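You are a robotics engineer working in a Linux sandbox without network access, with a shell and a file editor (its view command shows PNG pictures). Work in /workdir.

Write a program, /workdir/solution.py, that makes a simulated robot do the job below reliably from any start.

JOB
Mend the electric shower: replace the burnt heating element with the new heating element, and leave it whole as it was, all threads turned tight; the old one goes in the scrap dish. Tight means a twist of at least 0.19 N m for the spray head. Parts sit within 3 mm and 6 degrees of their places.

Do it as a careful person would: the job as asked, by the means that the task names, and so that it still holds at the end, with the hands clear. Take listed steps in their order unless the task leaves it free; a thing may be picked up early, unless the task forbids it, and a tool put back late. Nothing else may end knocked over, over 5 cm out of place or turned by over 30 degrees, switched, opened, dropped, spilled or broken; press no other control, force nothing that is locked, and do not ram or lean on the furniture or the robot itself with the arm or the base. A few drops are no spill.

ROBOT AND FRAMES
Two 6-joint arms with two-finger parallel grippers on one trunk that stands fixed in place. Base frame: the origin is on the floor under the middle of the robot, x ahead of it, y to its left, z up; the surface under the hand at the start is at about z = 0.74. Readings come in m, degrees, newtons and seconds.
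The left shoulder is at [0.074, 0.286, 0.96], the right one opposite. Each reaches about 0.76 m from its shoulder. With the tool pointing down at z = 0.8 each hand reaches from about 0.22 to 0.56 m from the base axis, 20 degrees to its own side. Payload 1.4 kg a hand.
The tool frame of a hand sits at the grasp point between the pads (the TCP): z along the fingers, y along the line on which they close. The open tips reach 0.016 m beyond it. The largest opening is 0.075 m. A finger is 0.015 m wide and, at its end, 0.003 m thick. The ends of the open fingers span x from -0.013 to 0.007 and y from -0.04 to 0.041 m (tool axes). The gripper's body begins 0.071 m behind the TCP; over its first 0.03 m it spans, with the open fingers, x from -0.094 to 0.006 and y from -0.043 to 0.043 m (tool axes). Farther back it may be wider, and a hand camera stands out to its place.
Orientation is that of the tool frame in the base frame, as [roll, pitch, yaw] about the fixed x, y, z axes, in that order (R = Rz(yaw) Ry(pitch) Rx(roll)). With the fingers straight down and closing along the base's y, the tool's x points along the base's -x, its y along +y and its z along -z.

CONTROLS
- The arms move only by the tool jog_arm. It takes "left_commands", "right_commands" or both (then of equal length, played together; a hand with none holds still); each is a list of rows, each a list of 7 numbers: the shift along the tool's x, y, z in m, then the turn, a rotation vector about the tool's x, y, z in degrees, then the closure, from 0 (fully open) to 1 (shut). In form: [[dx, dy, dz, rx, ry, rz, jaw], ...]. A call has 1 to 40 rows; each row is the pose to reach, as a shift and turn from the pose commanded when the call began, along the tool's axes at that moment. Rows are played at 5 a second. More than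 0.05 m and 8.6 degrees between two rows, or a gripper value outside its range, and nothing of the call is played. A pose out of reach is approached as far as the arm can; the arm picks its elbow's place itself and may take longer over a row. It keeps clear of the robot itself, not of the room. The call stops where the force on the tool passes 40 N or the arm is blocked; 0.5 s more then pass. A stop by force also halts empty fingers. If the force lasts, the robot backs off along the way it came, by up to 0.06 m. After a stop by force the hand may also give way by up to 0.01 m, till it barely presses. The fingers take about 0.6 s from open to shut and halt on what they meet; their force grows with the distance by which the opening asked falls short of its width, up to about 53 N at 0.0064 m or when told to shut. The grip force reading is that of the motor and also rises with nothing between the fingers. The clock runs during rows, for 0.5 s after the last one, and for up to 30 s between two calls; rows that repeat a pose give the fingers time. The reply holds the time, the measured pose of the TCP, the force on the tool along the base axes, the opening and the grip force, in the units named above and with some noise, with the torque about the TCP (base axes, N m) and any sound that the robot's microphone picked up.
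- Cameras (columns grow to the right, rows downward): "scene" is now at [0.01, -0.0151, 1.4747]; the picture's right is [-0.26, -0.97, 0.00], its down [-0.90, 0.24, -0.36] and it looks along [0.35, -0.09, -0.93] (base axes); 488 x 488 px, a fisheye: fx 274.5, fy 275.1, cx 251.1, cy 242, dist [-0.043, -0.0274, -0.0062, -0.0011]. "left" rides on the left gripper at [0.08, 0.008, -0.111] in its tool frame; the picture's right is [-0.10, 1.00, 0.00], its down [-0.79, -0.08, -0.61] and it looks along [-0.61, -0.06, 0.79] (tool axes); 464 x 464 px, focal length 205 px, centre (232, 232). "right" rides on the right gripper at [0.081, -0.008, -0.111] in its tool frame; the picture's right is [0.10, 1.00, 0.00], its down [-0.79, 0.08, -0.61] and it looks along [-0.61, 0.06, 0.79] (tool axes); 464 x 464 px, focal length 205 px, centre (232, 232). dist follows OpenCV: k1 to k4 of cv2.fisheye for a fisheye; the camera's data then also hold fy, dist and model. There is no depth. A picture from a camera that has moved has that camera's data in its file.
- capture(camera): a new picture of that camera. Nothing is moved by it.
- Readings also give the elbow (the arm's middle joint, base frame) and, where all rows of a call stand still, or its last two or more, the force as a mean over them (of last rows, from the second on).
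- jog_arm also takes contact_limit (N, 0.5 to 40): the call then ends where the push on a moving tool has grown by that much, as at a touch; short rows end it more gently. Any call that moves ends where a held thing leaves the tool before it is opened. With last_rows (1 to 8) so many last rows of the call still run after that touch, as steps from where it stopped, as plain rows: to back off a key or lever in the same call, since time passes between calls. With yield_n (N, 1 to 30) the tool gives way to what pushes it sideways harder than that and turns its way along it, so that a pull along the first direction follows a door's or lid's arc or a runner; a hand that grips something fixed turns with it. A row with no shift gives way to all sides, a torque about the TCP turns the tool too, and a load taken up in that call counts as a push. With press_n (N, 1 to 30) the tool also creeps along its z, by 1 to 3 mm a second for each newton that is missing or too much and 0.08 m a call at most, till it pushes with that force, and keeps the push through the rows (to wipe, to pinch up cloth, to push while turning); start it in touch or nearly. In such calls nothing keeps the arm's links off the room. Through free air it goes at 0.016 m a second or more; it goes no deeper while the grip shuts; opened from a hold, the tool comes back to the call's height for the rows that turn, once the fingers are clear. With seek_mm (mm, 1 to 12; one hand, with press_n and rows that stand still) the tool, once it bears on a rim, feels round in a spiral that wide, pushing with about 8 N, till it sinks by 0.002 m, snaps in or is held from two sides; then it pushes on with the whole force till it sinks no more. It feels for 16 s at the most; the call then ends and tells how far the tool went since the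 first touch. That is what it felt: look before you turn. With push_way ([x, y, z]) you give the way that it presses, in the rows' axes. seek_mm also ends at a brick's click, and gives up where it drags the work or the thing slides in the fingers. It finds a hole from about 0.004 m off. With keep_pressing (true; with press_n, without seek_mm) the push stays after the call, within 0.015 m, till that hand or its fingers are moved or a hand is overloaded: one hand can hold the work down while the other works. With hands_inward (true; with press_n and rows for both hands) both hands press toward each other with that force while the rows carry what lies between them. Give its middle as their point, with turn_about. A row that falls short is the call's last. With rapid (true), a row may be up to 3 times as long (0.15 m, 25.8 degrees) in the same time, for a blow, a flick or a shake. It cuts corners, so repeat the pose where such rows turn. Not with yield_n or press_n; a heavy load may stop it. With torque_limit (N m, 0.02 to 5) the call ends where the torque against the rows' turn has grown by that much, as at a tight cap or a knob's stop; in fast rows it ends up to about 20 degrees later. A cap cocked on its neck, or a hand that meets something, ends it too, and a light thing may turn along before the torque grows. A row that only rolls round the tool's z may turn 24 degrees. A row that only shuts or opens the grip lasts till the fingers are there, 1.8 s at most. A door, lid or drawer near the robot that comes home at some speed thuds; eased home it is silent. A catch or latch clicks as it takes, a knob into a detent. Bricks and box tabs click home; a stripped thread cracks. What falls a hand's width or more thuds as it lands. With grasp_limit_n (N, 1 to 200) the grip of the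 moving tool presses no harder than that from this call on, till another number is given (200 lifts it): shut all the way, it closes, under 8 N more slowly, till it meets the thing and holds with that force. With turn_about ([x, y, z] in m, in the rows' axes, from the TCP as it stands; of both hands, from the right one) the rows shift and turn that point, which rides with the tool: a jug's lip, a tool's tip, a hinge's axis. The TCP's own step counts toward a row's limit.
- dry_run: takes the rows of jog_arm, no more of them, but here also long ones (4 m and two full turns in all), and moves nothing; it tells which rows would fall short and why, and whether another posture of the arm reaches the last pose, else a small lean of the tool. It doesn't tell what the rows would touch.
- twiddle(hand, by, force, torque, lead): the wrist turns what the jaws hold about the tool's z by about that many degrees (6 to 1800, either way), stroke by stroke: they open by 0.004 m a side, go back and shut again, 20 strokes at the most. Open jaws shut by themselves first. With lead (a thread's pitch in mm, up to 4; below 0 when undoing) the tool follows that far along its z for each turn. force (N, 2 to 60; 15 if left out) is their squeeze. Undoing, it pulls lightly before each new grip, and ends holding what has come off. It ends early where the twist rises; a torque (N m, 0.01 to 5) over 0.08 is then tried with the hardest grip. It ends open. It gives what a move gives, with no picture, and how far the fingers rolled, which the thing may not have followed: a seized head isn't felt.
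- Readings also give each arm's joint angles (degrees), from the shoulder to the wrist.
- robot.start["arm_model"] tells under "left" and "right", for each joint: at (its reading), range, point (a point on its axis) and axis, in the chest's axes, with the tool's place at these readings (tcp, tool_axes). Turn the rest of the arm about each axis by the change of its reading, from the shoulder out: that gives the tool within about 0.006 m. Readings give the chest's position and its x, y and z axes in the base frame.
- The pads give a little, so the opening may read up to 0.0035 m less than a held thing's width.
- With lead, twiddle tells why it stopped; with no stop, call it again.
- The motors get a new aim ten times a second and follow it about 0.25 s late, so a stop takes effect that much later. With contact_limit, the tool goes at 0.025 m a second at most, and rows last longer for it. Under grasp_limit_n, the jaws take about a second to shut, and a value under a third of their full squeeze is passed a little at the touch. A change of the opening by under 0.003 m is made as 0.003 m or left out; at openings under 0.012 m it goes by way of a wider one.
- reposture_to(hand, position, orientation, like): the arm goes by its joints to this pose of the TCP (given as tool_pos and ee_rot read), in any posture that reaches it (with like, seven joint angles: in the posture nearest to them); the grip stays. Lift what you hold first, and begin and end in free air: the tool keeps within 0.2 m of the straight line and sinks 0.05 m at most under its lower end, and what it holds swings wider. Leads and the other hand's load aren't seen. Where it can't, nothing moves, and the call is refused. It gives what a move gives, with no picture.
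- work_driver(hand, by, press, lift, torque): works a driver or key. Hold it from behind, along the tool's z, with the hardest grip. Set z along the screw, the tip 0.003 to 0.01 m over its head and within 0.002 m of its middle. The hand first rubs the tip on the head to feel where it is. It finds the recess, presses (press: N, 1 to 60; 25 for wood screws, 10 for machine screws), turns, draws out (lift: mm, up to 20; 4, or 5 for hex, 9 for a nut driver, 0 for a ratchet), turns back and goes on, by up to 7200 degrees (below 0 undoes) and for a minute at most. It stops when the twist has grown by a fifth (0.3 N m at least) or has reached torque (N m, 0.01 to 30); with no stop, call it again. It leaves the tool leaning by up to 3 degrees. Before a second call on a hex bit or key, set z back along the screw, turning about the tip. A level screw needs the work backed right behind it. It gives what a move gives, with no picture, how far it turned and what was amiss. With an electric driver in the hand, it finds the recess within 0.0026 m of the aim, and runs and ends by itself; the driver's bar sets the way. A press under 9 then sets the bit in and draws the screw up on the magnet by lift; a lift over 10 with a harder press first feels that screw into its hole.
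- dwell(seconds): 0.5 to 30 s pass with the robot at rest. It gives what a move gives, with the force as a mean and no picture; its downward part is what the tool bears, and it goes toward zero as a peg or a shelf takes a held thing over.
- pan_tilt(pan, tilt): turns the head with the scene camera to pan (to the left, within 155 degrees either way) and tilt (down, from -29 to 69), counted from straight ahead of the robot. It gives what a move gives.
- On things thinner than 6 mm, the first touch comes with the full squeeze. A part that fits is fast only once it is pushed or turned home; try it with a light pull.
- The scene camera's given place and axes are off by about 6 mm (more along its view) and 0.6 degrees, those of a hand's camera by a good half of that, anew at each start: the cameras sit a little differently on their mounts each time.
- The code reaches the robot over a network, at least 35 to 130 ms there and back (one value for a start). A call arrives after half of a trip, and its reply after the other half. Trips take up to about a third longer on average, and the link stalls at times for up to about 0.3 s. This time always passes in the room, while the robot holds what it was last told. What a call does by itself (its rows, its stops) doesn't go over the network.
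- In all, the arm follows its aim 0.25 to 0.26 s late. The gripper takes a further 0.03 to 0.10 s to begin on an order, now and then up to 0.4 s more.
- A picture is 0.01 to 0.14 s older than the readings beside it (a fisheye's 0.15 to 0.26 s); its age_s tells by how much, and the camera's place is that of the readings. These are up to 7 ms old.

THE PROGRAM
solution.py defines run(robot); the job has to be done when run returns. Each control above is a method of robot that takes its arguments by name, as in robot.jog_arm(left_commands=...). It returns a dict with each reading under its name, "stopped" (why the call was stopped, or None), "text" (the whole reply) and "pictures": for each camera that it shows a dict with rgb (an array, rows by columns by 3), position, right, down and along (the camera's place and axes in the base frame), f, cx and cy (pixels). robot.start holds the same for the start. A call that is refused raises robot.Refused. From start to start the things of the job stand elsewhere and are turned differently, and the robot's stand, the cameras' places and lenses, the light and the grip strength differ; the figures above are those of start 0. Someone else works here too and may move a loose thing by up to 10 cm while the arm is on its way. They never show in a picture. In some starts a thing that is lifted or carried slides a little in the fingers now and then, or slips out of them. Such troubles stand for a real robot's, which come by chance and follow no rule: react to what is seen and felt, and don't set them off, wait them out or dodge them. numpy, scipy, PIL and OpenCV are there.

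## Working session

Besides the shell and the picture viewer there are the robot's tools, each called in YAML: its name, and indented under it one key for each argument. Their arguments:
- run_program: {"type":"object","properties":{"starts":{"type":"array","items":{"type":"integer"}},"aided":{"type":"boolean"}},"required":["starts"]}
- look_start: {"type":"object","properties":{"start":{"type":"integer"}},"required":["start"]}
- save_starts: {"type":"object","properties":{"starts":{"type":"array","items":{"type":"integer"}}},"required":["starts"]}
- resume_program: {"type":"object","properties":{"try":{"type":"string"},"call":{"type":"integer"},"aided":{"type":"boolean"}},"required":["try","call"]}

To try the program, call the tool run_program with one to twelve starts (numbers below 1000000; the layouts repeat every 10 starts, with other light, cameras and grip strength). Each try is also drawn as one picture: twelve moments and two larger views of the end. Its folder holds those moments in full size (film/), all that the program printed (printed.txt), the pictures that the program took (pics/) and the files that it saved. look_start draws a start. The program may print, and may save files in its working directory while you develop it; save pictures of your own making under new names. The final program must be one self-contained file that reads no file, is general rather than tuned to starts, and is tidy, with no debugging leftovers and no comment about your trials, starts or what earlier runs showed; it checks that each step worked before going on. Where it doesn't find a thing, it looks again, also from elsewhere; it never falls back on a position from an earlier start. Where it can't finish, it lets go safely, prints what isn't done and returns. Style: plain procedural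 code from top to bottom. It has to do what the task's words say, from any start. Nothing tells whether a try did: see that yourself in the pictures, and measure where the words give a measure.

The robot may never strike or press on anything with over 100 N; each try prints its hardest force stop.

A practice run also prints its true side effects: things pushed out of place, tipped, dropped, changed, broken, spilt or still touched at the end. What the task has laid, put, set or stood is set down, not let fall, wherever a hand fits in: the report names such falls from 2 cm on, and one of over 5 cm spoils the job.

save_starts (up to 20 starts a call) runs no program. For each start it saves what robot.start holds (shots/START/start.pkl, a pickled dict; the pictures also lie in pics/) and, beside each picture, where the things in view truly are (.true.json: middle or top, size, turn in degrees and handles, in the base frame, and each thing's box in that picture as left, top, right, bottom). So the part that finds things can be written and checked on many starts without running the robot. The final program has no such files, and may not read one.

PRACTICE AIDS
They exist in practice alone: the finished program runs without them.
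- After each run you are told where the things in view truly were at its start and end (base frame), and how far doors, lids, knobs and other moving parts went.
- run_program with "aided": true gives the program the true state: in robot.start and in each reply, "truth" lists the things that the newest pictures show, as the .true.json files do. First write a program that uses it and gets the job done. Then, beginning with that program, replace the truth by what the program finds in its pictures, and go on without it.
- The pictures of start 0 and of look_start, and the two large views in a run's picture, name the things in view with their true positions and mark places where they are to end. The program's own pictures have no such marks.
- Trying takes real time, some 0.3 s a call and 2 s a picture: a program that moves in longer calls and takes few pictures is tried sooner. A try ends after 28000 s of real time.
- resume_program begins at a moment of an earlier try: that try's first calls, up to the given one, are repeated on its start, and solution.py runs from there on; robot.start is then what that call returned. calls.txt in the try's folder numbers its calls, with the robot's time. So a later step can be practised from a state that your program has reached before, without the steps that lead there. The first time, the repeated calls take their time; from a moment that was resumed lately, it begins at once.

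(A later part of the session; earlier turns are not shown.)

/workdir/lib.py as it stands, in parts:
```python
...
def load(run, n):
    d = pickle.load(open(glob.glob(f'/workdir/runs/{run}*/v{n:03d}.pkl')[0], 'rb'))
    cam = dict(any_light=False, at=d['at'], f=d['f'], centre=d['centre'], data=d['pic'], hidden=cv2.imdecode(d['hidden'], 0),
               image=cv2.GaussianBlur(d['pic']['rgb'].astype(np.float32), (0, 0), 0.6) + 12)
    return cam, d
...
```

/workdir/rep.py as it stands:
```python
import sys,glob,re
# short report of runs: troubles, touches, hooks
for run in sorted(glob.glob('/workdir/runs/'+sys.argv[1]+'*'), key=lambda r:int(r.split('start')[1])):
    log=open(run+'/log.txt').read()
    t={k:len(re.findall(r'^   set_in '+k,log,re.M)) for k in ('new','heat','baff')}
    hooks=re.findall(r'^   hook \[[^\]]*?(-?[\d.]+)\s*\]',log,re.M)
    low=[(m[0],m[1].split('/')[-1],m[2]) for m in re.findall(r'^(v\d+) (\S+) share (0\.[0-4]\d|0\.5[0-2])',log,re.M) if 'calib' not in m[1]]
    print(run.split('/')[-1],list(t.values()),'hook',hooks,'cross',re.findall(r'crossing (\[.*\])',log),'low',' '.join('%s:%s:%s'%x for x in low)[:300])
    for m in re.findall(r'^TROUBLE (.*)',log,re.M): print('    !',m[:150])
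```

run_program:
  starts: [203,204,205,206,207,208,209,210,211,212,218,98]
  aided: true

```text
start 203: the program ran to its end; ended at 548 s after 395 calls; force stops 0; side effects: none; picture: runs/073_start203/film.png
truly, at the start (base frame, m): electric shower middle [0.504, -0.083, 0.77], turned -94.0 degrees; new heating element middle [0.464, -0.263, 0.771], turned -89.0 degrees; spray head middle [0.503, -0.101, 0.822], turned -94.0 degrees; scrap dish top [0.486, 0.239, 0.744], turned -64.0 degrees; card holder middle [0.464, -0.263, 0.747], turned -89.0 degrees; scrap dish middle [0.486, 0.239, 0.752], turned -64.0 degrees
truly, at the end (base frame, m): electric shower middle [0.495, -0.084, 0.77], turned -94.0 degrees; spray head middle [0.494, -0.102, 0.822], turned -20.0 degrees; burnt heating element middle [0.489, 0.246, 0.757], turned -39.0 degrees; scrap dish top [0.486, 0.239, 0.744], turned -64.0 degrees; card holder middle [0.46, -0.264, 0.747], turned -89.0 degrees; scrap dish middle [0.486, 0.239, 0.752], turned -64.0 degrees
truly, parts that move: kitchen light switch slides from 0 (shut) to 4 (open) mm: -0 at the start, -0 to -0 on the way, -0 at the end
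The shower is mended.

start 204: the program ran to its end; ended at 627 s after 440 calls; force stops 0; side effects: none; picture: runs/073_start204/film.png
truly, at the start (base frame, m): electric shower middle [0.518, -0.066, 0.77], turned -108.0 degrees; new heating element middle [0.417, -0.336, 0.752], turned 77.0 degrees; spray head middle [0.513, -0.083, 0.822], turned -108.0 degrees; scrap dish top [0.476, 0.182, 0.744], turned -101.0 degrees; card holder middle [0.51, -0.271, 0.747], turned -104.0 degrees; scrap dish middle [0.476, 0.182, 0.752], turned -101.0 degrees
truly, at the end (base frame, m): electric shower middle [0.507, -0.067, 0.77], turned -106.0 degrees; spray head middle [0.503, -0.085, 0.822], turned -30.0 degrees; burnt heating element middle [0.466, 0.183, 0.757], turned -69.0 degrees; scrap dish top [0.476, 0.182, 0.744], turned -101.0 degrees; scrap dish middle [0.476, 0.182, 0.752], turned -101.0 degrees; card holder middle [0.51, -0.271, 0.747], turned -104.0 degrees
truly, parts that move: kitchen light switch slides from 0 (shut) to 4 (open) mm: -0 at the start, -0 to -0 on the way, -0 at the end
Trouble in the step "put the shower back": a move was stopped: stopped in row 14 (right hand): the held thing left the tool; the commanded pose is now the measured one
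Trouble in the step "put the shower back": the right hand does not see the shower where it was
The shower is mended.

start 205: the program ran to its end; ended at 577 s after 414 calls; force stops 0; side effects: none; picture: runs/073_start205/film.png
truly, at the start (base frame, m): electric shower middle [0.493, -0.101, 0.77], turned -110.0 degrees; new heating element middle [0.497, -0.357, 0.771], turned -100.0 degrees; spray head middle [0.487, -0.117, 0.822], turned -110.0 degrees; scrap dish top [0.505, 0.119, 0.744], turned -93.0 degrees; card holder middle [0.497, -0.357, 0.747], turned -100.0 degrees; scrap dish middle [0.505, 0.119, 0.752], turned -93.0 degrees
truly, at the end (base frame, m): electric shower middle [0.489, -0.103, 0.77], turned -110.0 degrees; spray head middle [0.483, -0.12, 0.822], turned -36.0 degrees; burnt heating element middle [0.507, 0.126, 0.757], turned -93.0 degrees; scrap dish top [0.505, 0.119, 0.744], turned -93.0 degrees; card holder middle [0.495, -0.357, 0.747], turned -100.0 degrees; scrap dish middle [0.505, 0.119, 0.752], turned -93.0 degrees
Trouble in the step "fit the baffle plate": the fingers missed the baffle plate
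The shower is mended.

start 206: the program ran to its end; ended at 659 s after 480 calls; force stops 0; side effects: none; picture: runs/073_start206/film.png
truly, at the start (base frame, m): electric shower middle [0.502, 0.048, 0.77], turned -88.0 degrees; new heating element middle [0.549, -0.175, 0.752], turned 57.0 degrees; spray head middle [0.502, 0.03, 0.822], turned -88.0 degrees; scrap dish top [0.475, 0.285, 0.744], turned -84.0 degrees; card holder middle [0.443, -0.194, 0.747], turned -93.0 degrees; scrap dish middle [0.475, 0.285, 0.752], turned -84.0 degrees
truly, at the end (base frame, m): electric shower middle [0.496, 0.051, 0.77], turned -88.0 degrees; spray head middle [0.497, 0.033, 0.822], turned -14.0 degrees; burnt heating element middle [0.469, 0.282, 0.757], turned 87.0 degrees; scrap dish top [0.475, 0.285, 0.744], turned -84.0 degrees; scrap dish middle [0.475, 0.285, 0.752], turned -84.0 degrees; card holder middle [0.443, -0.194, 0.747], turned -93.0 degrees
truly, parts that move: kitchen light switch slides from 0 (shut) to 4 (open) mm: -0 at the start, -0 to -0 on the way, -0 at the end
The shower is mended.

start 207: the program ran to its end; ended at 636 s after 434 calls; force stops 0; side effects: none; picture: runs/073_start207/film.png
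truly, at the start (base frame, m): electric shower middle [0.508, -0.085, 0.77], turned -103.0 degrees; new heating element middle [0.488, -0.265, 0.771], turned -115.0 degrees; spray head middle [0.505, -0.102, 0.822], turned -103.0 degrees; scrap dish top [0.482, 0.206, 0.744], turned -78.0 degrees; card holder middle [0.488, -0.265, 0.747], turned -115.0 degrees; scrap dish middle [0.482, 0.206, 0.752], turned -78.0 degrees
truly, at the end (base frame, m): electric shower middle [0.502, -0.084, 0.77], turned -103.0 degrees; spray head middle [0.498, -0.102, 0.822], turned -30.0 degrees; burnt heating element middle [0.473, 0.204, 0.757], turned -55.0 degrees; scrap dish top [0.482, 0.206, 0.744], turned -78.0 degrees; card holder middle [0.485, -0.266, 0.747], turned -115.0 degrees; scrap dish middle [0.482, 0.206, 0.752], turned -78.0 degrees
truly, parts that move: kitchen light switch slides from 0 (shut) to 4 (open) mm: -0 at the start, -0 to -0 on the way, -0 at the end
Trouble in the step "take off the baffle plate": a move was stopped: stopped in row 26 (right hand): the held thing left the tool; the commanded pose is now the measured one
The shower is mended.

start 208: the program ran to its end; ended at 658 s after 463 calls; force stops 0; side effects: none; picture: runs/073_start208/film.png
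truly, at the start (base frame, m): electric shower middle [0.503, -0.029, 0.77], turned -105.0 degrees; new heating element middle [0.361, -0.157, 0.752], turned -30.0 degrees; spray head middle [0.498, -0.047, 0.822], turned -105.0 degrees; scrap dish top [0.479, 0.195, 0.744], turned -90.0 degrees; card holder middle [0.501, -0.256, 0.747], turned -87.0 degrees; scrap dish middle [0.479, 0.195, 0.752], turned -90.0 degrees
truly, at the end (base frame, m): electric shower middle [0.49, -0.03, 0.77], turned -104.0 degrees; spray head middle [0.486, -0.047, 0.822], turned -32.0 degrees; burnt heating element middle [0.48, 0.207, 0.757], turned -70.0 degrees; scrap dish top [0.479, 0.195, 0.744], turned -90.0 degrees; card holder middle [0.502, -0.253, 0.747], turned -87.0 degrees; scrap dish middle [0.479, 0.195, 0.752], turned -90.0 degrees
truly, parts that move: kitchen light switch slides from 0 (shut) to 4 (open) mm: -0 at the start, -0 to -0 on the way, -0 at the end
Trouble in the step "fit the new element": the new element is not where it was
The shower is mended.

start 209: the program ran to its end; ended at 605 s after 442 calls; force stops 0; side effects: none; picture: runs/073_start209/film.png
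truly, at the start (base frame, m): electric shower middle [0.513, -0.078, 0.77], turned -102.0 degrees; new heating element middle [0.473, -0.317, 0.771], turned -67.0 degrees; spray head middle [0.509, -0.095, 0.822], turned -102.0 degrees; scrap dish top [0.505, 0.179, 0.744], turned -69.0 degrees; card holder middle [0.473, -0.317, 0.747], turned -67.0 degrees; scrap dish middle [0.505, 0.179, 0.752], turned -69.0 degrees
truly, at the end (base frame, m): electric shower middle [0.374, -0.1, 0.77], turned -72.0 degrees; baffle plate middle [0.382, -0.413, 0.752], turned -110.0 degrees; new heating element middle [0.246, -0.184, 0.753], turned -47.0 degrees; heating chamber middle [0.467, -0.192, 0.768], turned -64.0 degrees; spray head middle [0.348, -0.263, 0.776], turned -7.0 degrees; burnt heating element middle [0.499, 0.199, 0.757], turned -78.0 degrees; scrap dish top [0.505, 0.179, 0.744], turned -68.0 degrees; card holder middle [0.471, -0.318, 0.747], turned -67.0 degrees; scrap dish middle [0.505, 0.179, 0.752], turned -68.0 degrees
truly, parts that move: kitchen light switch slides from 0 (shut) to 4 (open) mm: -0 at the start, -0 to -0 on the way, -0 at the end
Trouble in the step "fit the new element": the right hand does not see the shower where it was
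Trouble in the step "fit the new element": the new element does not go into its seat
Trouble in the step "fit the new element": the new element does not go into its seat
Trouble in the step "fit the new element": the new element does not go into its seat
Not done: fit the new element, fit the heating chamber, fit the baffle plate, put on the spray head, screw the spray head tight, put the shower back, take the hands away

start 210: the program ran to its end; ended at 535 s after 385 calls; force stops 0; side effects: none; picture: runs/073_start210/film.png
truly, at the start (base frame, m): electric shower middle [0.537, -0.132, 0.77], turned -80.0 degrees; new heating element middle [0.512, -0.335, 0.771], turned -67.0 degrees; spray head middle [0.54, -0.15, 0.822], turned -80.0 degrees; scrap dish top [0.483, 0.173, 0.744], turned -76.0 degrees; scrap dish middle [0.483, 0.173, 0.752], turned -76.0 degrees; card holder middle [0.512, -0.335, 0.747], turned -67.0 degrees
truly, at the end (base frame, m): electric shower middle [0.531, -0.133, 0.77], turned -80.0 degrees; spray head middle [0.534, -0.151, 0.822], turned -6.0 degrees; burnt heating element middle [0.489, 0.186, 0.757], turned -75.0 degrees; scrap dish top [0.483, 0.173, 0.744], turned -76.0 degrees; card holder middle [0.51, -0.335, 0.747], turned -67.0 degrees; scrap dish middle [0.483, 0.173, 0.752], turned -76.0 degrees
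truly, parts that move: kitchen light switch slides from 0 (shut) to 4 (open) mm: -0 at the start, -0 to -0 on the way, -0 at the end
The shower is mended.

start 211: the program ran to its end; ended at 572 s after 419 calls; force stops 0; side effects: none; picture: runs/073_start211/film.png
truly, at the start (base frame, m): electric shower middle [0.499, -0.131, 0.77], turned -97.0 degrees; new heating element middle [0.526, -0.285, 0.752], turned -91.0 degrees; spray head middle [0.497, -0.148, 0.822], turned -97.0 degrees; scrap dish top [0.508, 0.172, 0.744], turned -88.0 degrees; card holder middle [0.457, -0.311, 0.747], turned -88.0 degrees; scrap dish middle [0.508, 0.172, 0.752], turned -88.0 degrees
truly, at the end (base frame, m): electric shower middle [0.495, -0.131, 0.77], turned -97.0 degrees; spray head middle [0.493, -0.149, 0.822], turned -22.0 degrees; burnt heating element middle [0.51, 0.181, 0.757], turned -72.0 degrees; scrap dish top [0.508, 0.172, 0.744], turned -88.0 degrees; card holder middle [0.457, -0.311, 0.747], turned -88.0 degrees; scrap dish middle [0.508, 0.172, 0.752], turned -88.0 degrees
truly, parts that move: kitchen light switch slides from 0 (shut) to 4 (open) mm: -0 at the start, -0 to -0 on the way, -0 at the end
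The shower is mended.

start 212: the program ran to its end; ended at 583 s after 404 calls; force stops 0; side effects: none; picture: runs/073_start212/film.png
truly, at the start (base frame, m): electric shower middle [0.514, -0.123, 0.77], turned -72.0 degrees; new heating element middle [0.494, -0.371, 0.771], turned -103.0 degrees; spray head middle [0.52, -0.14, 0.822], turned -72.0 degrees; scrap dish top [0.525, 0.112, 0.744], turned -111.0 degrees; card holder middle [0.494, -0.371, 0.747], turned -103.0 degrees; scrap dish middle [0.525, 0.112, 0.752], turned -111.0 degrees
truly, at the end (base frame, m): electric shower middle [0.51, -0.125, 0.77], turned -72.0 degrees; spray head middle [0.515, -0.142, 0.822], turned 4.0 degrees; burnt heating element middle [0.531, 0.125, 0.757], turned -97.0 degrees; scrap dish top [0.525, 0.112, 0.744], turned -111.0 degrees; card holder middle [0.491, -0.371, 0.747], turned -103.0 degrees; scrap dish middle [0.525, 0.112, 0.752], turned -111.0 degrees
truly, parts that move: kitchen light switch slides from 0 (shut) to 4 (open) mm: -0 at the start, -0 to -0 on the way, -0 at the end
The shower is mended.

start 218: the program ran to its end; ended at 431 s after 303 calls; force stops 0; side effects: wj element is still touched; picture: runs/073_start218/film.png
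truly, at the start (base frame, m): electric shower middle [0.503, -0.029, 0.77], turned -105.0 degrees; new heating element middle [0.361, -0.157, 0.752], turned -30.0 degrees; spray head middle [0.498, -0.047, 0.822], turned -105.0 degrees; scrap dish top [0.479, 0.195, 0.744], turned -90.0 degrees; scrap dish middle [0.479, 0.195, 0.752], turned -90.0 degrees; card holder middle [0.501, -0.256, 0.747], turned -87.0 degrees
truly, at the end (base frame, m): electric shower middle [0.48, 0.011, 0.77], turned -77.0 degrees; baffle plate middle [0.375, -0.404, 0.752], turned -109.0 degrees; new heating element middle [0.452, 0.045, 0.916], turned -67.0 degrees; heating chamber middle [0.494, -0.359, 0.768], turned -93.0 degrees; spray head middle [0.337, -0.247, 0.776], turned -6.0 degrees; burnt heating element middle [0.48, 0.206, 0.757], turned -74.0 degrees; scrap dish top [0.479, 0.195, 0.744], turned -90.0 degrees; scrap dish middle [0.479, 0.195, 0.752], turned -90.0 degrees; card holder middle [0.501, -0.256, 0.747], turned -87.0 degrees; leaflet middle [0.822, -0.037, 0.873], turned -93.0 degrees
truly, parts that move: kitchen light switch slides from 0 (shut) to 4 (open) mm: -0 at the start, -0 to -0 on the way, -0 at the end
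Trouble in the step "fit the new element": the left hand does not see the shower where it was
Trouble in the step "fit the new element": a place is out of reach of the left hand
Trouble in the step "fit the new element": a place is out of reach of the left hand
Trouble in the step "fit the new element": a place is out of reach of the left hand
Trouble in the step "let go": there is no free place within reach
Trouble in the step "let go": there is no free place within reach
Not done: fit the new element, fit the heating chamber, fit the baffle plate, put on the spray head, screw the spray head tight, put the shower back, take the hands away

start 98: the program ran to its end; ended at 592 s after 417 calls; force stops 0; side effects: none; picture: runs/073_start98/film.png
truly, at the start (base frame, m): electric shower middle [0.503, -0.029, 0.77], turned -105.0 degrees; new heating element middle [0.361, -0.157, 0.752], turned -30.0 degrees; spray head middle [0.498, -0.047, 0.822], turned -105.0 degrees; scrap dish top [0.479, 0.195, 0.744], turned -90.0 degrees; card holder middle [0.501, -0.256, 0.747], turned -87.0 degrees; scrap dish middle [0.479, 0.195, 0.752], turned -90.0 degrees
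truly, at the end (base frame, m): electric shower middle [0.495, -0.031, 0.77], turned -105.0 degrees; spray head middle [0.49, -0.048, 0.822], turned -33.0 degrees; burnt heating element middle [0.474, 0.199, 0.757], turned -69.0 degrees; scrap dish top [0.479, 0.195, 0.744], turned -90.0 degrees; card holder middle [0.501, -0.256, 0.747], turned -87.0 degrees; scrap dish middle [0.479, 0.195, 0.752], turned -90.0 degrees
truly, parts that move: kitchen light switch slides from 0 (shut) to 4 (open) mm: -0 at the start, -0 to -0 on the way, -0 at the end
The shower is mended.
```

```bash
cd /workdir && python3 rep.py 073 | cut -c1-260; echo; sed -n '/^== 9 /,$p' runs/073_start209/log.txt | grep -v '^  #' | cut -c1-140 | head -60
```

```text
073_start98 [1, 1, 1] hook ['10.5'] cross ['[ -3.4 -10.5  -2. ]'] low v2:spot_shower:0.11 v3:spot_shower:0.05 v47:pins:0.00
073_start203 [2, 1, 1] hook ['11.5'] cross [] low v2:spot_shower:0.08 v3:spot_shower:0.08 v37:pins:0.00
073_start204 [6, 1, 1] hook ['11.1'] cross ['[ -1.4 -11.1   1.7]'] low v2:spot_shower:0.21 v3:spot_shower:0.18 v42:pins:0.00 v94:see_shower:0.14 v95:see_shower:0.15 v97:spot_shower:0.20 v98:spot_shower:0.03
    ! put the shower back a move was stopped: stopped in row 14 (right hand): the held thing left the tool; the commanded pose is now the measured one
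    ! put the shower back the right hand does not see the shower where it was
073_start205 [2, 2, 1] hook ['11.5'] cross [] low v2:spot_shower:0.17 v3:spot_shower:0.03 v14:see_shower:0.51 v15:see_shower:0.51 v38:pins:0.00 v89:see_shower:0.52 v90:see_shower:0.52
    ! fit the baffle plate the fingers missed the baffle plate
073_start206 [1, 1, 2] hook ['15.8', '17.', '9.7'] cross ['[ 1.6 11.4 -0.3]'] low v2:spot_shower:0.03 v3:spot_shower:0.19 v55:pins:0.00
073_start207 [6, 1, 1] hook ['10.5'] cross [] low v2:spot_shower:0.05 v3:spot_shower:0.05 v44:pins:0.00
    ! take off the baffle plate a move was stopped: stopped in row 26 (right hand): the held thing left the tool; the commanded pose is now the measured one
073_start208 [5, 1, 1] hook ['9.9'] cross ['[ 0.1 11.4 -1.7]'] low v2:spot_shower:0.07 v3:spot_shower:0.03 v38:see_loose:0.35 v39:improved:0.35 v40:improved:0.36 v55:pins:0.00
    ! fit the new element the new element is not where it was
073_start209 [48, 0, 0] hook [] cross [] low v2:spot_shower:0.18 v3:spot_shower:0.18 v39:pins:0.00 v40:see_shower:0.08 v41:see_shower:0.09 v42:spot_shower:0.37 v45:pins:0.00 v50:see_held:0.52 v56:see_held:0.49 v64:see_held:0.52 v76:see_held:0.50 v83:see_held:0
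    ! fit the new element the right hand does not see the shower where it was
    ! fit the new element the new element does not go into its seat
    ! fit the new element the new element does not go into its seat
    ! fit the new element the new element does not go into its seat
073_start210 [2, 1, 1] hook ['10.2'] cross [] low v2:spot_shower:0.18 v3:spot_shower:0.06 v36:pins:0.00
073_start211 [5, 1, 1] hook ['10.1'] cross ['[ 0.7 10.2 -2.2]'] low v2:spot_shower:0.08 v3:spot_shower:0.19 v42:pins:0.00
073_start212 [5, 1, 1] hook ['10.7'] cross [] low v2:spot_shower:0.05 v3:spot_shower:0.09 v37:pins:0.00
073_start218 [0, 0, 0] hook [] cross ['[ 0.8 11.5 -0.3]'] low v2:spot_shower:0.21 v3:spot_shower:0.16 v49:pins:0.00 v50:see_shower:0.07 v51:see_shower:0.08 v52:spot_shower:0.33 v55:pins:0.00 v58:pins:0.00 v61:pins:0.00
    ! fit the new element the left hand does not see the shower where it was
    ! fit the new element a place is out of reach of the left hand
    ! fit the new element a place is out of reach of the left hand
    ! fit the new element a place is out of reach of the left hand
    ! let go there is no free place within reach
    ! let go there is no free place within reach

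== 9 call 198 t=275.9 electric  [0.374, -0.099, 0.77] y-72.0 t0 [0.74, 0.8] | baffle pl [0.382, -0.413, 0.752] y-110.0 t0 [0.74, 0.765] | ne
   dish [499.8 174.2 744. ] [ 96.9 129.9]
v30 locate/see_near/see_loose share 0.68 [ 447.4 -321.6  742.6] yaw-0.0 tilt[0.5 0.5]
v31 see_near/see_loose/improved share 0.68 [ 447.5 -321.7  742.1] yaw-0.0 tilt[0.7 0.7]
v32 see_near/see_loose/improved share 0.68 [ 447.5 -321.7  742. ] yaw-0.0 tilt[0.8 0.7]
v33 fetch/pick_up/see_loose share 0.67 [ 447.1 -322.2  741.1] yaw-0.0 tilt[0.4 0.4]
v34 pick_up/see_loose/improved share 0.67 [ 447.2 -322.1  741.1] yaw-0.1 tilt[0.4 0.3]
v35 pick_up/see_loose/improved share 0.67 [ 447.5 -322.1  740.6] yaw-0.2 tilt[0.4 0.2]
v36 fetch/pick_up/see_held share 0.65 [ 445.5 -320.7  771.8] yaw0.0 tilt[1.8 0.3]
   lean 10.832586186769833 41.6787140452448
v37 fit_part/measure_pins/see_held share 0.61 [449.5  -1.9 910.4] yaw106.5 tilt[ -0.9 -55.9]
v38 fit_part/measure_pins/see_offered share 0.92 [452.2  -8.7 910.2] yaw106.5 tilt[ -1.  -55.9]
   pins 112.0 [-41.9 -48. ] -68.740746
v39 pins share 0.00 [452.2  -8.7 910.2] yaw-174.9 tilt[ -1.  -55.9]
v40 set_in/see_both/see_shower share 0.08 [373.  -15.1 742.6] yaw90.6 tilt[-2.7  0.2]
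v41 set_in/see_both/see_shower share 0.09 [384.9 -44.8 718.2] yaw90.4 tilt[-2.5 -0. ]
TROUBLE fit the new element the right hand does not see the shower where it was
   dish [499.6 174.4 744. ] [ 96.9 129.9]
v42 seek_shower/spot_shower share 0.37 [ 371.8 -119.8  742.2] yaw-0.0 tilt[-0.  -0.1]
== 9r2 call 233 t=320.1 electric  [0.374, -0.099, 0.77] y-72.0 t0 [0.74, 0.8] | baffle pl [0.382, -0.413, 0.752] y-110.0 t0 [0.74, 0.765] | 
   lean 10.708675538724608 42.030099606034405
v43 fit_part/measure_pins/see_held share 0.61 [451.9  -0.9 911.1] yaw-174.9 tilt[ -1.3 -55.9]
v44 fit_part/measure_pins/see_offered share 0.92 [454.3  -7.5 910.2] yaw-175.0 tilt[ -1.3 -56. ]
   pins 179.5 [-48.  -39.6] -68.24497
v45 pins share 0.00 [454.3  -7.5 910.2] yaw4.9 tilt[ -1.3 -56. ]
v46 set_in/see_both/see_shower share 0.65 [ 358.6 -119.6  739.6] yaw-45.7 tilt[-0.3 -0.2]
v47 set_in/see_both/see_held share 0.67 [ 370.6 -118.3  819.8] yaw-41.7 tilt[0.2 0.1]
v48 set_in/see_both/see_shower share 0.61 [ 357.4 -118.1  739.6] yaw-45.2 tilt[-0.3 -0.4]
v49 set_in/see_both/see_held share 0.60 [ 359.6 -119.5  785.4] yaw-45.4 tilt[ 0.1 -0.8]
v50 set_in/see_both/see_held share 0.52 [ 375.8 -112.9  787.7] yaw-47.7 tilt[-21.1  -9.6]
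v51 set_in/see_both/see_shower share 0.63 [ 356.6 -118.4  738.9] yaw-45.1 tilt[-0.1 -0.2]
v52 set_in/see_both/see_held share 0.55 [ 354.7 -118.9  769.5] yaw-45.2 tilt[0.3 0.8]
v53 set_in/see_both/see_held share 0.55 [ 354.6 -118.9  769.6] yaw-45.2 tilt[0.4 0.9]
   set_in new element 0 [-1.1 -1.5  4.6] yaw-0.1 tilt[-0.4  1. ] below rim 0.0
v54 set_in/see_both/see_shower share 0.63 [ 357.4 -118.8  738.9] yaw-44.3 tilt[-0.2 -0.3]
v55 set_in/see_both/see_held share 0.58 [ 358.4 -118.7  769.7] yaw-45.0 tilt[0.7 0.5]
v56 set_in/see_both/see_held share 0.49 [ 375.1 -110.8  772.2] yaw-47.5 tilt[-21.4 -10.1]
   set_in new element 1 [0.6 0.9 4.8] yaw-0.7 tilt[0.  1.3] below rim 0.1
v57 set_in/see_both/see_shower share 0.62 [ 356.7 -119.1  738.9] yaw-44.9 tilt[-0.1 -0.2]
v58 set_in/see_both/see_held share 0.59 [ 356.8 -119.5  769.4] yaw-44.5 tilt[-1.  -0.6]
v59 set_in/see_both/see_held share 0.54 [ 346.3 -122.5  772.4] yaw-46.8 tilt[26.8  8.4]
   set_in new element 2 [ 0.3 -0.1  4.4] yaw0.4 tilt[-0.3 -0.9] below rim 0.1
v60 set_in/see_both/see_shower share 0.62 [ 357.2 -118.5  739. ] yaw-49.4 tilt[-0.2 -0.3]
v61 set_in/see_both/see_held share 0.61 [ 357.5 -118.7  769.6] yaw-44.7 tilt[-0.  -0.3]
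   set_in new element 3 [0.3 0.3 4.6] yaw4.7 tilt[0.1 0.2] below rim 0.0
v62 set_in/see_both/see_shower share 0.63 [ 356.8 -118.3  739. ] yaw-44.9 tilt[-0.1 -0.3]
v63 set_in/see_both/see_held share 0.60 [ 356.9 -118.4  769.7] yaw-48.1 tilt[ 0.2 -0.3]
v64 set_in/see_both/see_held share 0.52 [ 345.5 -121.3  773.9] yaw-50.7 tilt[28.3  7.2]
   set_in new element 4 [0.1 0.1 4.7] yaw-3.2 tilt[0.2 0.3] below rim 0.0
v65 set_in/see_both/see_shower share 0.63 [ 356.8 -118.8  739.2] yaw-44.7 tilt[-0.1 -0.3]
v66 set_in/see_both/see_held share 0.60 [ 357.2 -119.   769.8] yaw-46.0 tilt[-0.1 -0.1]
v67 set_in/see_both/see_held share 0.53 [ 346.2 -121.8  773.4] yaw-48.6 tilt[27.7  7.9]
   set_in new element 5 [0.3 0.3 4.6] yaw-1.4 tilt[-0.1  0.1] below rim 0.0
v68 set_in/see_both/see_shower share 0.63 [ 356.8 -118.1  739.1] yaw-45.0 tilt[-0.2 -0.3]
v69 set_in/see_both/see_held share 0.60 [ 357.1 -118.8  769.8] yaw-45.2 tilt[-0.5 -0. ]
   set_in new element 6 [ 0.6 -0.1  4.7] yaw-0.2 tilt[-0.4  0. ] below rim 0.1
v70 set_in/see_both/see_shower share 0.63 [ 356.7 -118.4  739. ] yaw-49.3 tilt[-0.2 -0.4]
v71 set_in/see_both/see_held share 0.62 [ 357.2 -118.3  769.7] yaw-44.8 tilt[-0. -0.]
   set_in new element 7 [0.1 0.6 4.7] yaw4.5 tilt[-0.2  0.4] below rim 0.1
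v72 set_in/see_both/see_shower share 0.63 [ 357.  -118.8  738.8] yaw-44.7 tilt[-0.2 -0.3]
```

```bash
cd /workdir && sed -n '/^== 9 /,$p' runs/073_start218/log.txt | cut -c1-165 | tail -62
```

```text
  #255 t373 fit_part/measure_pins/jaws r n1 p[ 266.1 -373.8  981. ] lag[-0.4  0.6 -1.6][0.1 0.1 0.1] F[-0.2, 0.2, -0.1] T[-0.02, -0.03, 0.04] w0.0749 
  #256 t378 fit_part/measure_pins r n24 p[431.4  54.5 984.6] lag[-2.7 -1.4  1.3][-0.1 -0.6  0.2] F[-0.7, 0.4, 1.1] T[0.03, 0.0, 0.0] w0.0749 
v54 fit_part/measure_pins/see_offered share 0.87 [448.2   8.3 911.3] yaw105.3 tilt[-0.4 56.2]
   pins 0.5 [-54.2 -50.6] -72.67852
v55 pins share 0.00 [448.2   8.3 911.3] yaw107.7 tilt[-0.4 56.2]
  #258 t380 fit_part/measure_pins r n3 p[438.4  -3.9 983.4] lag[ 1.2  0.6 -0.2][ 0.   0.3 -0.1] F[2.1, 1.5, 0.3] T[-0.03, 0.04, -0.07] w0.0749 
  #259 t384 measure_pins/rest/travel r n21 p[ 266.9 -376.5  981.4] lag[-0.1  0.1 -0. ][ 0.3 -0.2  0.6] F[-0.4, 1.0, -1.3] T[-0.04, -0.01, 0.01] w0.0749 
TROUBLE fit the new element a place is out of reach of the left hand
  #260 t385 get_clear/relax l n1 p[453.3  70.3 913.4] lag[-0.6  1.5 -3.3][0.1 0.4 0.2] F[-1.8, 0.4, 0.2] T[0.05, -0.01, 0.0] w0.0238 
  #260 t385 get_clear/relax r n1 p[ 266.1 -376.7  983.1] lag[-0.8 -0.2 -0.3][0.1 0.1 0.1] F[-2.2, 1.6, -1.2] T[0.0, -0.04, -0.03] w0.0749 
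  #261 t386 get_clear/jaws r n1 p[ 266.7 -376.7  983.7] lag[-0.2 -0.2  0.3][0.1 0.  0.1] F[-0.1, 0.3, -1.2] T[-0.02, 0.02, 0.01] w0.0749 
  #263 t387 get_clear/lift r n1 p[ 266.7 -376.7  983.7] lag[-0.2 -0.2  0.3][0.1 0.  0.1] F[0.4, 0.7, -0.8] T[0.01, 0.01, 0.0] w0.0749 
  #265 t388 get_clear/lift l n1 p[453.   69.5 913.8] lag[-0.9  0.7 -2.9][0.  0.3 0.1] F[0.5, 0.4, -0.9] T[0.01, -0.03, 0.0] w0.0238 
== 9r3 call 265 t=387.9 electric  [0.48, 0.011, 0.77] y-77.0 t0 [0.74, 0.8] | baffle pl [0.375, -0.404, 0.752] y-109.0 t0 [0.74, 0.765] | new heati [0.451, 0.046, 0.
   lean 8.637417859964309 38.82450833770085
  #266 t389 fit_part/measure_pins/carry l n1 p[454.9  68.7 916.2] lag[-0.5  1.5  1.7][ 0.1 -0.   0.4] F[-3.0, 0.1, 0.6] T[-0.01, -0.02, 0.01] w0.0238 
v56 fit_part/measure_pins/see_held share 0.70 [449.8   5.1 910.6] yaw107.6 tilt[-0.1 56.3]
  #268 t390 fit_part/measure_pins/jaws r n1 p[ 266.7 -376.7  983.7] lag[-0.2 -0.2  0.3][0.1 0.  0.1] F[-0.6, 0.5, -0.2] T[0.03, 0.0, 0.02] w0.0749 
  #269 t395 fit_part/measure_pins r n23 p[435.5  54.6 985. ] lag[ 0.4 -1.3 -0.3][-0.1 -0.3  0.1] F[-1.0, -0.9, 0.3] T[0.01, 0.01, 0.0] w0.0749 
v57 fit_part/measure_pins/see_offered share 0.88 [450.    5.7 912.9] yaw107.6 tilt[-0.2 56.2]
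   pins 179.0 [-52.6 -51.5] -72.661026
v58 pins share 0.00 [450.    5.7 912.9] yaw-77.3 tilt[-0.2 56.2]
  #271 t396 fit_part/measure_pins r n2 p[439.9  -3.2 982.4] lag[ 1.9  1.4 -3.3][-0.   0.4 -0.4] F[-0.1, 0.8, -0.8] T[0.0, 0.01, -0.04] w0.0749 
  #272 t401 measure_pins/rest/travel r n21 p[ 267.2 -376.5  981.1] lag[ 0.2  0.1 -0.3][0.3 0.1 0.5] F[-2.3, 1.3, -2.2] T[-0.01, -0.04, 0.04] w0.0749 
TROUBLE fit the new element a place is out of reach of the left hand
  #273 t402 get_clear/relax l n1 p[454.3  68.9 915.8] lag[-0.6  0.4 -2.5][0.  0.3 0.1] F[1.5, 0.4, 0.0] T[0.02, 0.01, 0.01] w0.0238 
  #273 t402 get_clear/relax r n1 p[ 267.6 -376.6  982.2] lag[ 0.4 -0.1 -0.9][ 0.  -0.2 -0. ] F[-0.7, 0.3, 0.1] T[0.01, 0.0, 0.01] w0.0749 
  #274 t402 get_clear/jaws r n1 p[ 267.7 -376.6  982.1] lag[ 0.5 -0.1 -1. ][ 0.  -0.2 -0. ] F[0.1, 0.1, -0.2] T[-0.01, -0.02, 0.01] w0.0749 
  #276 t403 get_clear/lift r n1 p[ 267.7 -376.6  982.1] lag[ 0.5 -0.1 -1. ][ 0.  -0.2 -0. ] F[-0.9, 0.8, -0.2] T[-0.02, -0.02, -0.01] w0.0749 
  #278 t404 get_clear/lift l n1 p[454.3  68.9 915.6] lag[-0.6  0.4 -2.7][0.  0.3 0. ] F[1.0, -0.3, -1.0] T[-0.04, 0.02, 0.01] w0.0238 
== 9r4 call 278 t=404.2 electric  [0.48, 0.011, 0.77] y-77.0 t0 [0.74, 0.8] | baffle pl [0.375, -0.404, 0.752] y-109.0 t0 [0.74, 0.765] | new heati [0.452, 0.045, 0.
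   lean 8.8774044340645 39.168638442584275
  #279 t405 fit_part/measure_pins/carry l n1 p[455.   68.  915.5] lag[-0.4  0.8  1. ][ 0.1 -0.2  0.1] F[-1.2, 0.5, 0.8] T[-0.03, -0.03, 0.01] w0.0238 
v59 fit_part/measure_pins/see_held share 0.70 [449.6   4.3 910. ] yaw-77.2 tilt[ 0.2 56.3]
  #281 t406 fit_part/measure_pins/jaws r n1 p[ 267.7 -376.6  982.1] lag[ 0.5 -0.1 -1. ][ 0.  -0.2 -0. ] F[-0.6, 0.1, -0.7] T[0.0, -0.02, 0.0] w0.0749 
  #282 t411 fit_part/measure_pins r n24 p[432.6  54.7 984.9] lag[-2.6 -0.4  0.2][-0.1 -0.2  0.1] F[-2.6, -1.6, 0.9] T[-0.02, 0.01, 0.07] w0.0749 
v60 fit_part/measure_pins/see_offered share 0.87 [448.6   7.5 912.5] yaw-77.0 tilt[ 0.  56.3]
   pins 2.0 [-50.6 -53. ] -72.35264
v61 pins share 0.00 [448.6   7.5 912.5] yaw-67.4 tilt[ 0.  56.3]
  #284 t413 fit_part/measure_pins r n3 p[437.6  -3.3 983.8] lag[-0.2  2.  -1.4][ 0.1  0.5 -0.1] F[1.5, 0.2, -0.8] T[0.01, -0.05, -0.05] w0.0749 
  #285 t418 measure_pins/rest/travel r n21 p[ 266.2 -373.8  980.8] lag[-0.8  2.8 -0.6][ 0.2 -0.2  0.6] F[-2.7, 1.0, -1.2] T[-0.02, -0.06, -0.03] w0.0749 
TROUBLE fit the new element a place is out of reach of the left hand
  #286 t418 give_up/get_clear/relax l n1 p[455.2  68.5 915.6] lag[ 0.1  0.4 -2. ][0.  0.1 0.1] F[-0.4, -0.8, -0.4] T[0.03, -0.01, 0.01] w0.0238 
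  #286 t418 give_up/get_clear/relax r n1 p[ 266.  -372.9  981.7] lag[-0.2  0.9 -1.1][-0.   0.2  0. ] F[-1.6, 0.0, -1.6] T[0.03, -0.01, 0.06] w0.0749 
  #287 t419 give_up/get_clear/jaws r n1 p[ 266.  -373.3  981.8] lag[-0.2  0.5 -1. ][-0.   0.1 -0.1] F[0.5, -0.9, -0.5] T[0.01, 0.03, 0.01] w0.0749 
  #289 t420 give_up/get_clear/lift r n1 p[ 266.  -373.3  981.8] lag[-0.2  0.5 -1. ][-0.   0.1 -0.1] F[0.5, 0.5, 0.0] T[0.0, -0.01, 0.04] w0.0749 
  #291 t421 give_up/get_clear/lift l n1 p[455.2  68.5 915.6] lag[ 0.1  0.4 -2. ][0.  0.1 0.1] F[0.0, -0.3, -0.5] T[0.0, -0.02, 0.0] w0.0238 
TROUBLE let go there is no free place within reach
  #292 t425 get_clear/relax l n1 p[455.5  69.1 915.3] lag[ 0.3  0.6 -2.3][0.  0.1 0.1] F[-1.4, 0.2, 0.3] T[0.01, -0.05, 0.05] w0.0238 
  #292 t425 get_clear/relax r n1 p[ 265.2 -372.9  981.9] lag[-0.8  0.4 -1.9][-0.   0.2  0.1] F[-1.6, -0.6, -1.4] T[0.02, -0.02, 0.01] w0.0749 
  #293 t426 get_clear/jaws r n1 p[ 265.5 -373.2  981.9] lag[-0.5  0.1 -1.9][-0.   0.1 -0. ] F[-0.3, -0.6, 0.0] T[0.01, -0.02, -0.04] w0.0749 
  #295 t426 get_clear/lift r n1 p[ 265.5 -373.2  981.9] lag[-0.5  0.1 -1.9][-0.   0.1 -0. ] F[0.6, -1.3, -0.2] T[-0.01, -0.03, 0.02] w0.0749 
  #297 t427 get_clear/lift l n1 p[455.3  68.7 915.5] lag[ 0.1  0.2 -2.1][-0.  0.  0.] F[0.1, 0.0, -0.8] T[0.03, -0.03, 0.0] w0.0238 
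  #298 t428 give_up/get_clear/relax l n1 p[455.4  68.7 915.5] lag[ 0.1 -0.  -2. ][0. 0. 0.] F[-0.1, 0.3, 0.7] T[-0.01, -0.01, -0.01] w0.0238 
  #298 t428 give_up/get_clear/relax r n1 p[ 265.4 -374.   982.5] lag[-0.1 -0.8 -1.4][ 0.  -0.1 -0.1] F[1.5, 0.2, 0.7] T[-0.01, 0.03, 0.01] w0.0749 
  #299 t429 give_up/get_clear/jaws r n1 p[ 265.4 -373.5  982.5] lag[-0.1 -0.3 -1.4][0. 0. 0.] F[0.2, 0.1, -1.3] T[0.01, -0.04, 0.01] w0.0749 
  #301 t430 give_up/get_clear/lift r n1 p[ 265.4 -373.5  982.5] lag[-0.1 -0.3 -1.4][0. 0. 0.] F[0.2, -1.0, -0.8] T[-0.03, -0.03, 0.03] w0.0749 
  #303 t431 give_up/get_clear/lift l n1 p[455.4  68.7 915.5] lag[ 0.1 -0.  -2. ][0. 0. 0.] F[-0.6, 0.4, 0.2] T[-0.02, 0.0, 0.0] w0.0238 
TROUBLE let go there is no free place within reach
== end call 303 t=430.7 electric  [0.48, 0.011, 0.77] y-77.0 t0 [0.74, 0.8] | baffle pl [0.375, -0.404, 0.752] y-109.0 t0 [0.74, 0.765] | new heati [0.452, 0.045, 0.
left offset [ 2.2  0.1  0.1 -1.9  0.9  0.2] mount [-0.6 -2.2  1.4]
right offset [-2.1  0.4  0.6  3.5  0.5  0. ] mount [-2.5  3.1  0.8]
```

```bash
cd /workdir && grep '^== ' runs/073_start209/log.txt | cut -c1-90; grep '^== ' runs/073_start218/log.txt | cut -c1-90; cat > tmp/t6.py <<'EOF'
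from lib import *
ims=[]
for run,n in (('073_start209',42),('073_start218',52)):
    cam,d=load(run,n)
    ims.append(cv2.resize(d['pic']['rgb'][120:360,130:370,::-1],(600,600),interpolation=cv2.INTER_CUBIC))
cv2.imwrite('tmp/m.png',np.hstack(ims))
EOF
python3 - < tmp/t6.py; grep -h '^TROUBLE' runs/0[4-7]*/log.txt | cut -c1-100 | sed 's/row [0-9]*/row/' | sort | uniq -c | sort -rn | head -50
```

```text
== 0 call 0 t=0.0 
== 1 call 9 t=9.1 electric  [0.513, -0.078, 0.77] y-102.0 t0 [0.74, 0.8] | new heati [0.47
== 2 call 18 t=22.5 electric  [0.513, -0.078, 0.77] y-102.0 t0 [0.74, 0.8] | new heati [0.
== 3 call 33 t=42.3 electric  [0.398, -0.019, 0.77] y-75.0 t0 [0.74, 0.8] | new heati [0.4
== 4 call 40 t=54.3 electric  [0.398, -0.019, 0.77] y-75.0 t0 [0.74, 0.8] | new heati [0.4
== 5 call 101 t=168.6 electric  [0.402, -0.018, 0.77] y-74.0 t1 [0.74, 0.801] | baffle pl 
== 6 call 116 t=187.3 electric  [0.402, -0.018, 0.77] y-74.0 t0 [0.74, 0.801] | baffle pl 
== 7 call 150 t=222.8 electric  [0.4, -0.019, 0.77] y-74.0 t0 [0.74, 0.8] | new heati [0.4
== 8 call 181 t=252.7 electric  [0.374, -0.099, 0.77] y-72.0 t0 [0.74, 0.8] | new heati [0
== 9 call 198 t=275.9 electric  [0.374, -0.099, 0.77] y-72.0 t0 [0.74, 0.8] | baffle pl [0
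== 9r2 call 233 t=320.1 electric  [0.374, -0.099, 0.77] y-72.0 t0 [0.74, 0.8] | baffle pl 
== 9r3 call 300 t=410.6 electric  [0.374, -0.099, 0.77] y-72.0 t0 [0.74, 0.8] | baffle pl 
== 9r4 call 367 t=503.5 electric  [0.374, -0.099, 0.77] y-72.0 t0 [0.74, 0.8] | baffle pl 
== end call 442 t=605.0 electric  [0.374, -0.1, 0.77] y-72.0 t0 [0.74, 0.8] | baffle pl [0
== 0 call 0 t=0.0 
== 1 call 9 t=8.6 electric  [0.503, -0.029, 0.77] y-105.0 t0 [0.74, 0.8] | new heati [0.36
== 2 call 18 t=22.4 electric  [0.503, -0.029, 0.77] y-105.0 t0 [0.74, 0.8] | new heati [0.
== 3 call 29 t=37.2 electric  [0.382, -0.014, 0.77] y-73.0 t0 [0.74, 0.8] | new heati [0.3
== 4 call 36 t=49.3 electric  [0.382, -0.014, 0.77] y-73.0 t0 [0.74, 0.8] | new heati [0.3
== 5 call 95 t=163.7 electric  [0.385, -0.012, 0.77] y-72.0 t0 [0.74, 0.8] | baffle pl [0.
== 6 call 108 t=181.7 electric  [0.385, -0.013, 0.77] y-72.0 t0 [0.74, 0.8] | baffle pl [0
== 7 call 144 t=221.3 electric  [0.384, -0.012, 0.77] y-72.0 t0 [0.74, 0.8] | baffle pl [0
== 8 call 164 t=245.4 electric  [0.382, -0.01, 0.77] y-74.0 t0 [0.74, 0.8] | new heati [0.
== 9 call 181 t=269.1 electric  [0.382, -0.01, 0.77] y-74.0 t0 [0.74, 0.8] | baffle pl [0.
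== 9r2 call 251 t=366.6 electric  [0.48, 0.011, 0.77] y-77.0 t0 [0.74, 0.8] | baffle pl [0
== 9r3 call 265 t=387.9 electric  [0.48, 0.011, 0.77] y-77.0 t0 [0.74, 0.8] | baffle pl [0
== 9r4 call 278 t=404.2 electric  [0.48, 0.011, 0.77] y-77.0 t0 [0.74, 0.8] | baffle pl [0
== end call 303 t=430.7 electric  [0.48, 0.011, 0.77] y-77.0 t0 [0.74, 0.8] | baffle pl [0
     11 TROUBLE recover a move was stopped: out of reach
     10 TROUBLE fit the heating chamber the heating chamber is not where it was
      4 TROUBLE x the heating chamber is not where it was
      4 TROUBLE recover the spray head is not to be found
      4 TROUBLE fit the new element there is no free place within reach
      3 TROUBLE take off the baffle plate a move was stopped: stopped in row (right hand): the held thing
      3 TROUBLE recover the left hand does not see the spray head
      3 TROUBLE recover a place is out of reach of the left hand
      3 TROUBLE put on the spray head the spray head is not to be found
      3 TROUBLE fit the new element the new element does not go into its seat
      3 TROUBLE fit the new element the fingers missed the new element
      3 TROUBLE fit the new element a place is out of reach of the left hand
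      3 TROUBLE fit the heating chamber the heating chamber is out of reach
      3 TROUBLE baffle the baffle plate is not to be found
      2 TROUBLE x the heating chamber has slipped out of the fingers
      2 TROUBLE take off the spray head the left hand does not see the shower where it was
      2 TROUBLE let go there is no free place within reach
      2 TROUBLE head the spray head has slipped out of the fingers
      2 TROUBLE fit the baffle plate the fingers missed the baffle plate
      2 TROUBLE bring the shower closer a move was stopped: stopped in row (right hand): the held thing le
      2 TROUBLE baffle the baffle plate has slipped out of the fingers
      1 TROUBLE x the burnt element has slipped out of the fingers
      1 TROUBLE take off the spray head the fingers missed the spray head
      1 TROUBLE take off the spray head a turn was stopped: stopped in row (right hand): the held thing l
      1 TROUBLE take off the spray head a move was stopped: stopped in row (right hand): the held thing le
      1 TROUBLE take off the heating chamber the heating chamber has slipped out of the fingers
      1 TROUBLE take off the heating chamber a move was stopped: stopped in row (right hand): the held thi
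      1 TROUBLE recover the spray head is not where it was
      1 TROUBLE recover the spray head is not to be seen between the fingers
      1 TROUBLE recover the fingers missed the spray head
      1 TROUBLE put the shower back the right hand does not see the shower where it was
      1 TROUBLE put the shower back a move was stopped: stopped in row (right hand): the held thing left 
      1 TROUBLE put on the spray head the spray head is not where it was
      1 TROUBLE put on the spray head the spray head is not to be seen between the fingers
      1 TROUBLE put on the spray head the fingers missed the spray head
      1 TROUBLE put on the spray head a move was stopped: stopped in row (right hand): the held thing left
      1 TROUBLE lay the burnt element in the dish the burnt element is not where it was laid
      1 TROUBLE lay the burnt element in the dish a move was stopped: out of reach
      1 TROUBLE fit the new element the right hand does not see the shower where it was
      1 TROUBLE fit the new element the new element is not where it was
      1 TROUBLE fit the new element the left hand does not see the shower where it was
      1 TROUBLE fit the heating chamber the heating chamber is not to be found
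      1 TROUBLE fit the heating chamber a move was stopped: stopped in row (right hand): the held thing le
```

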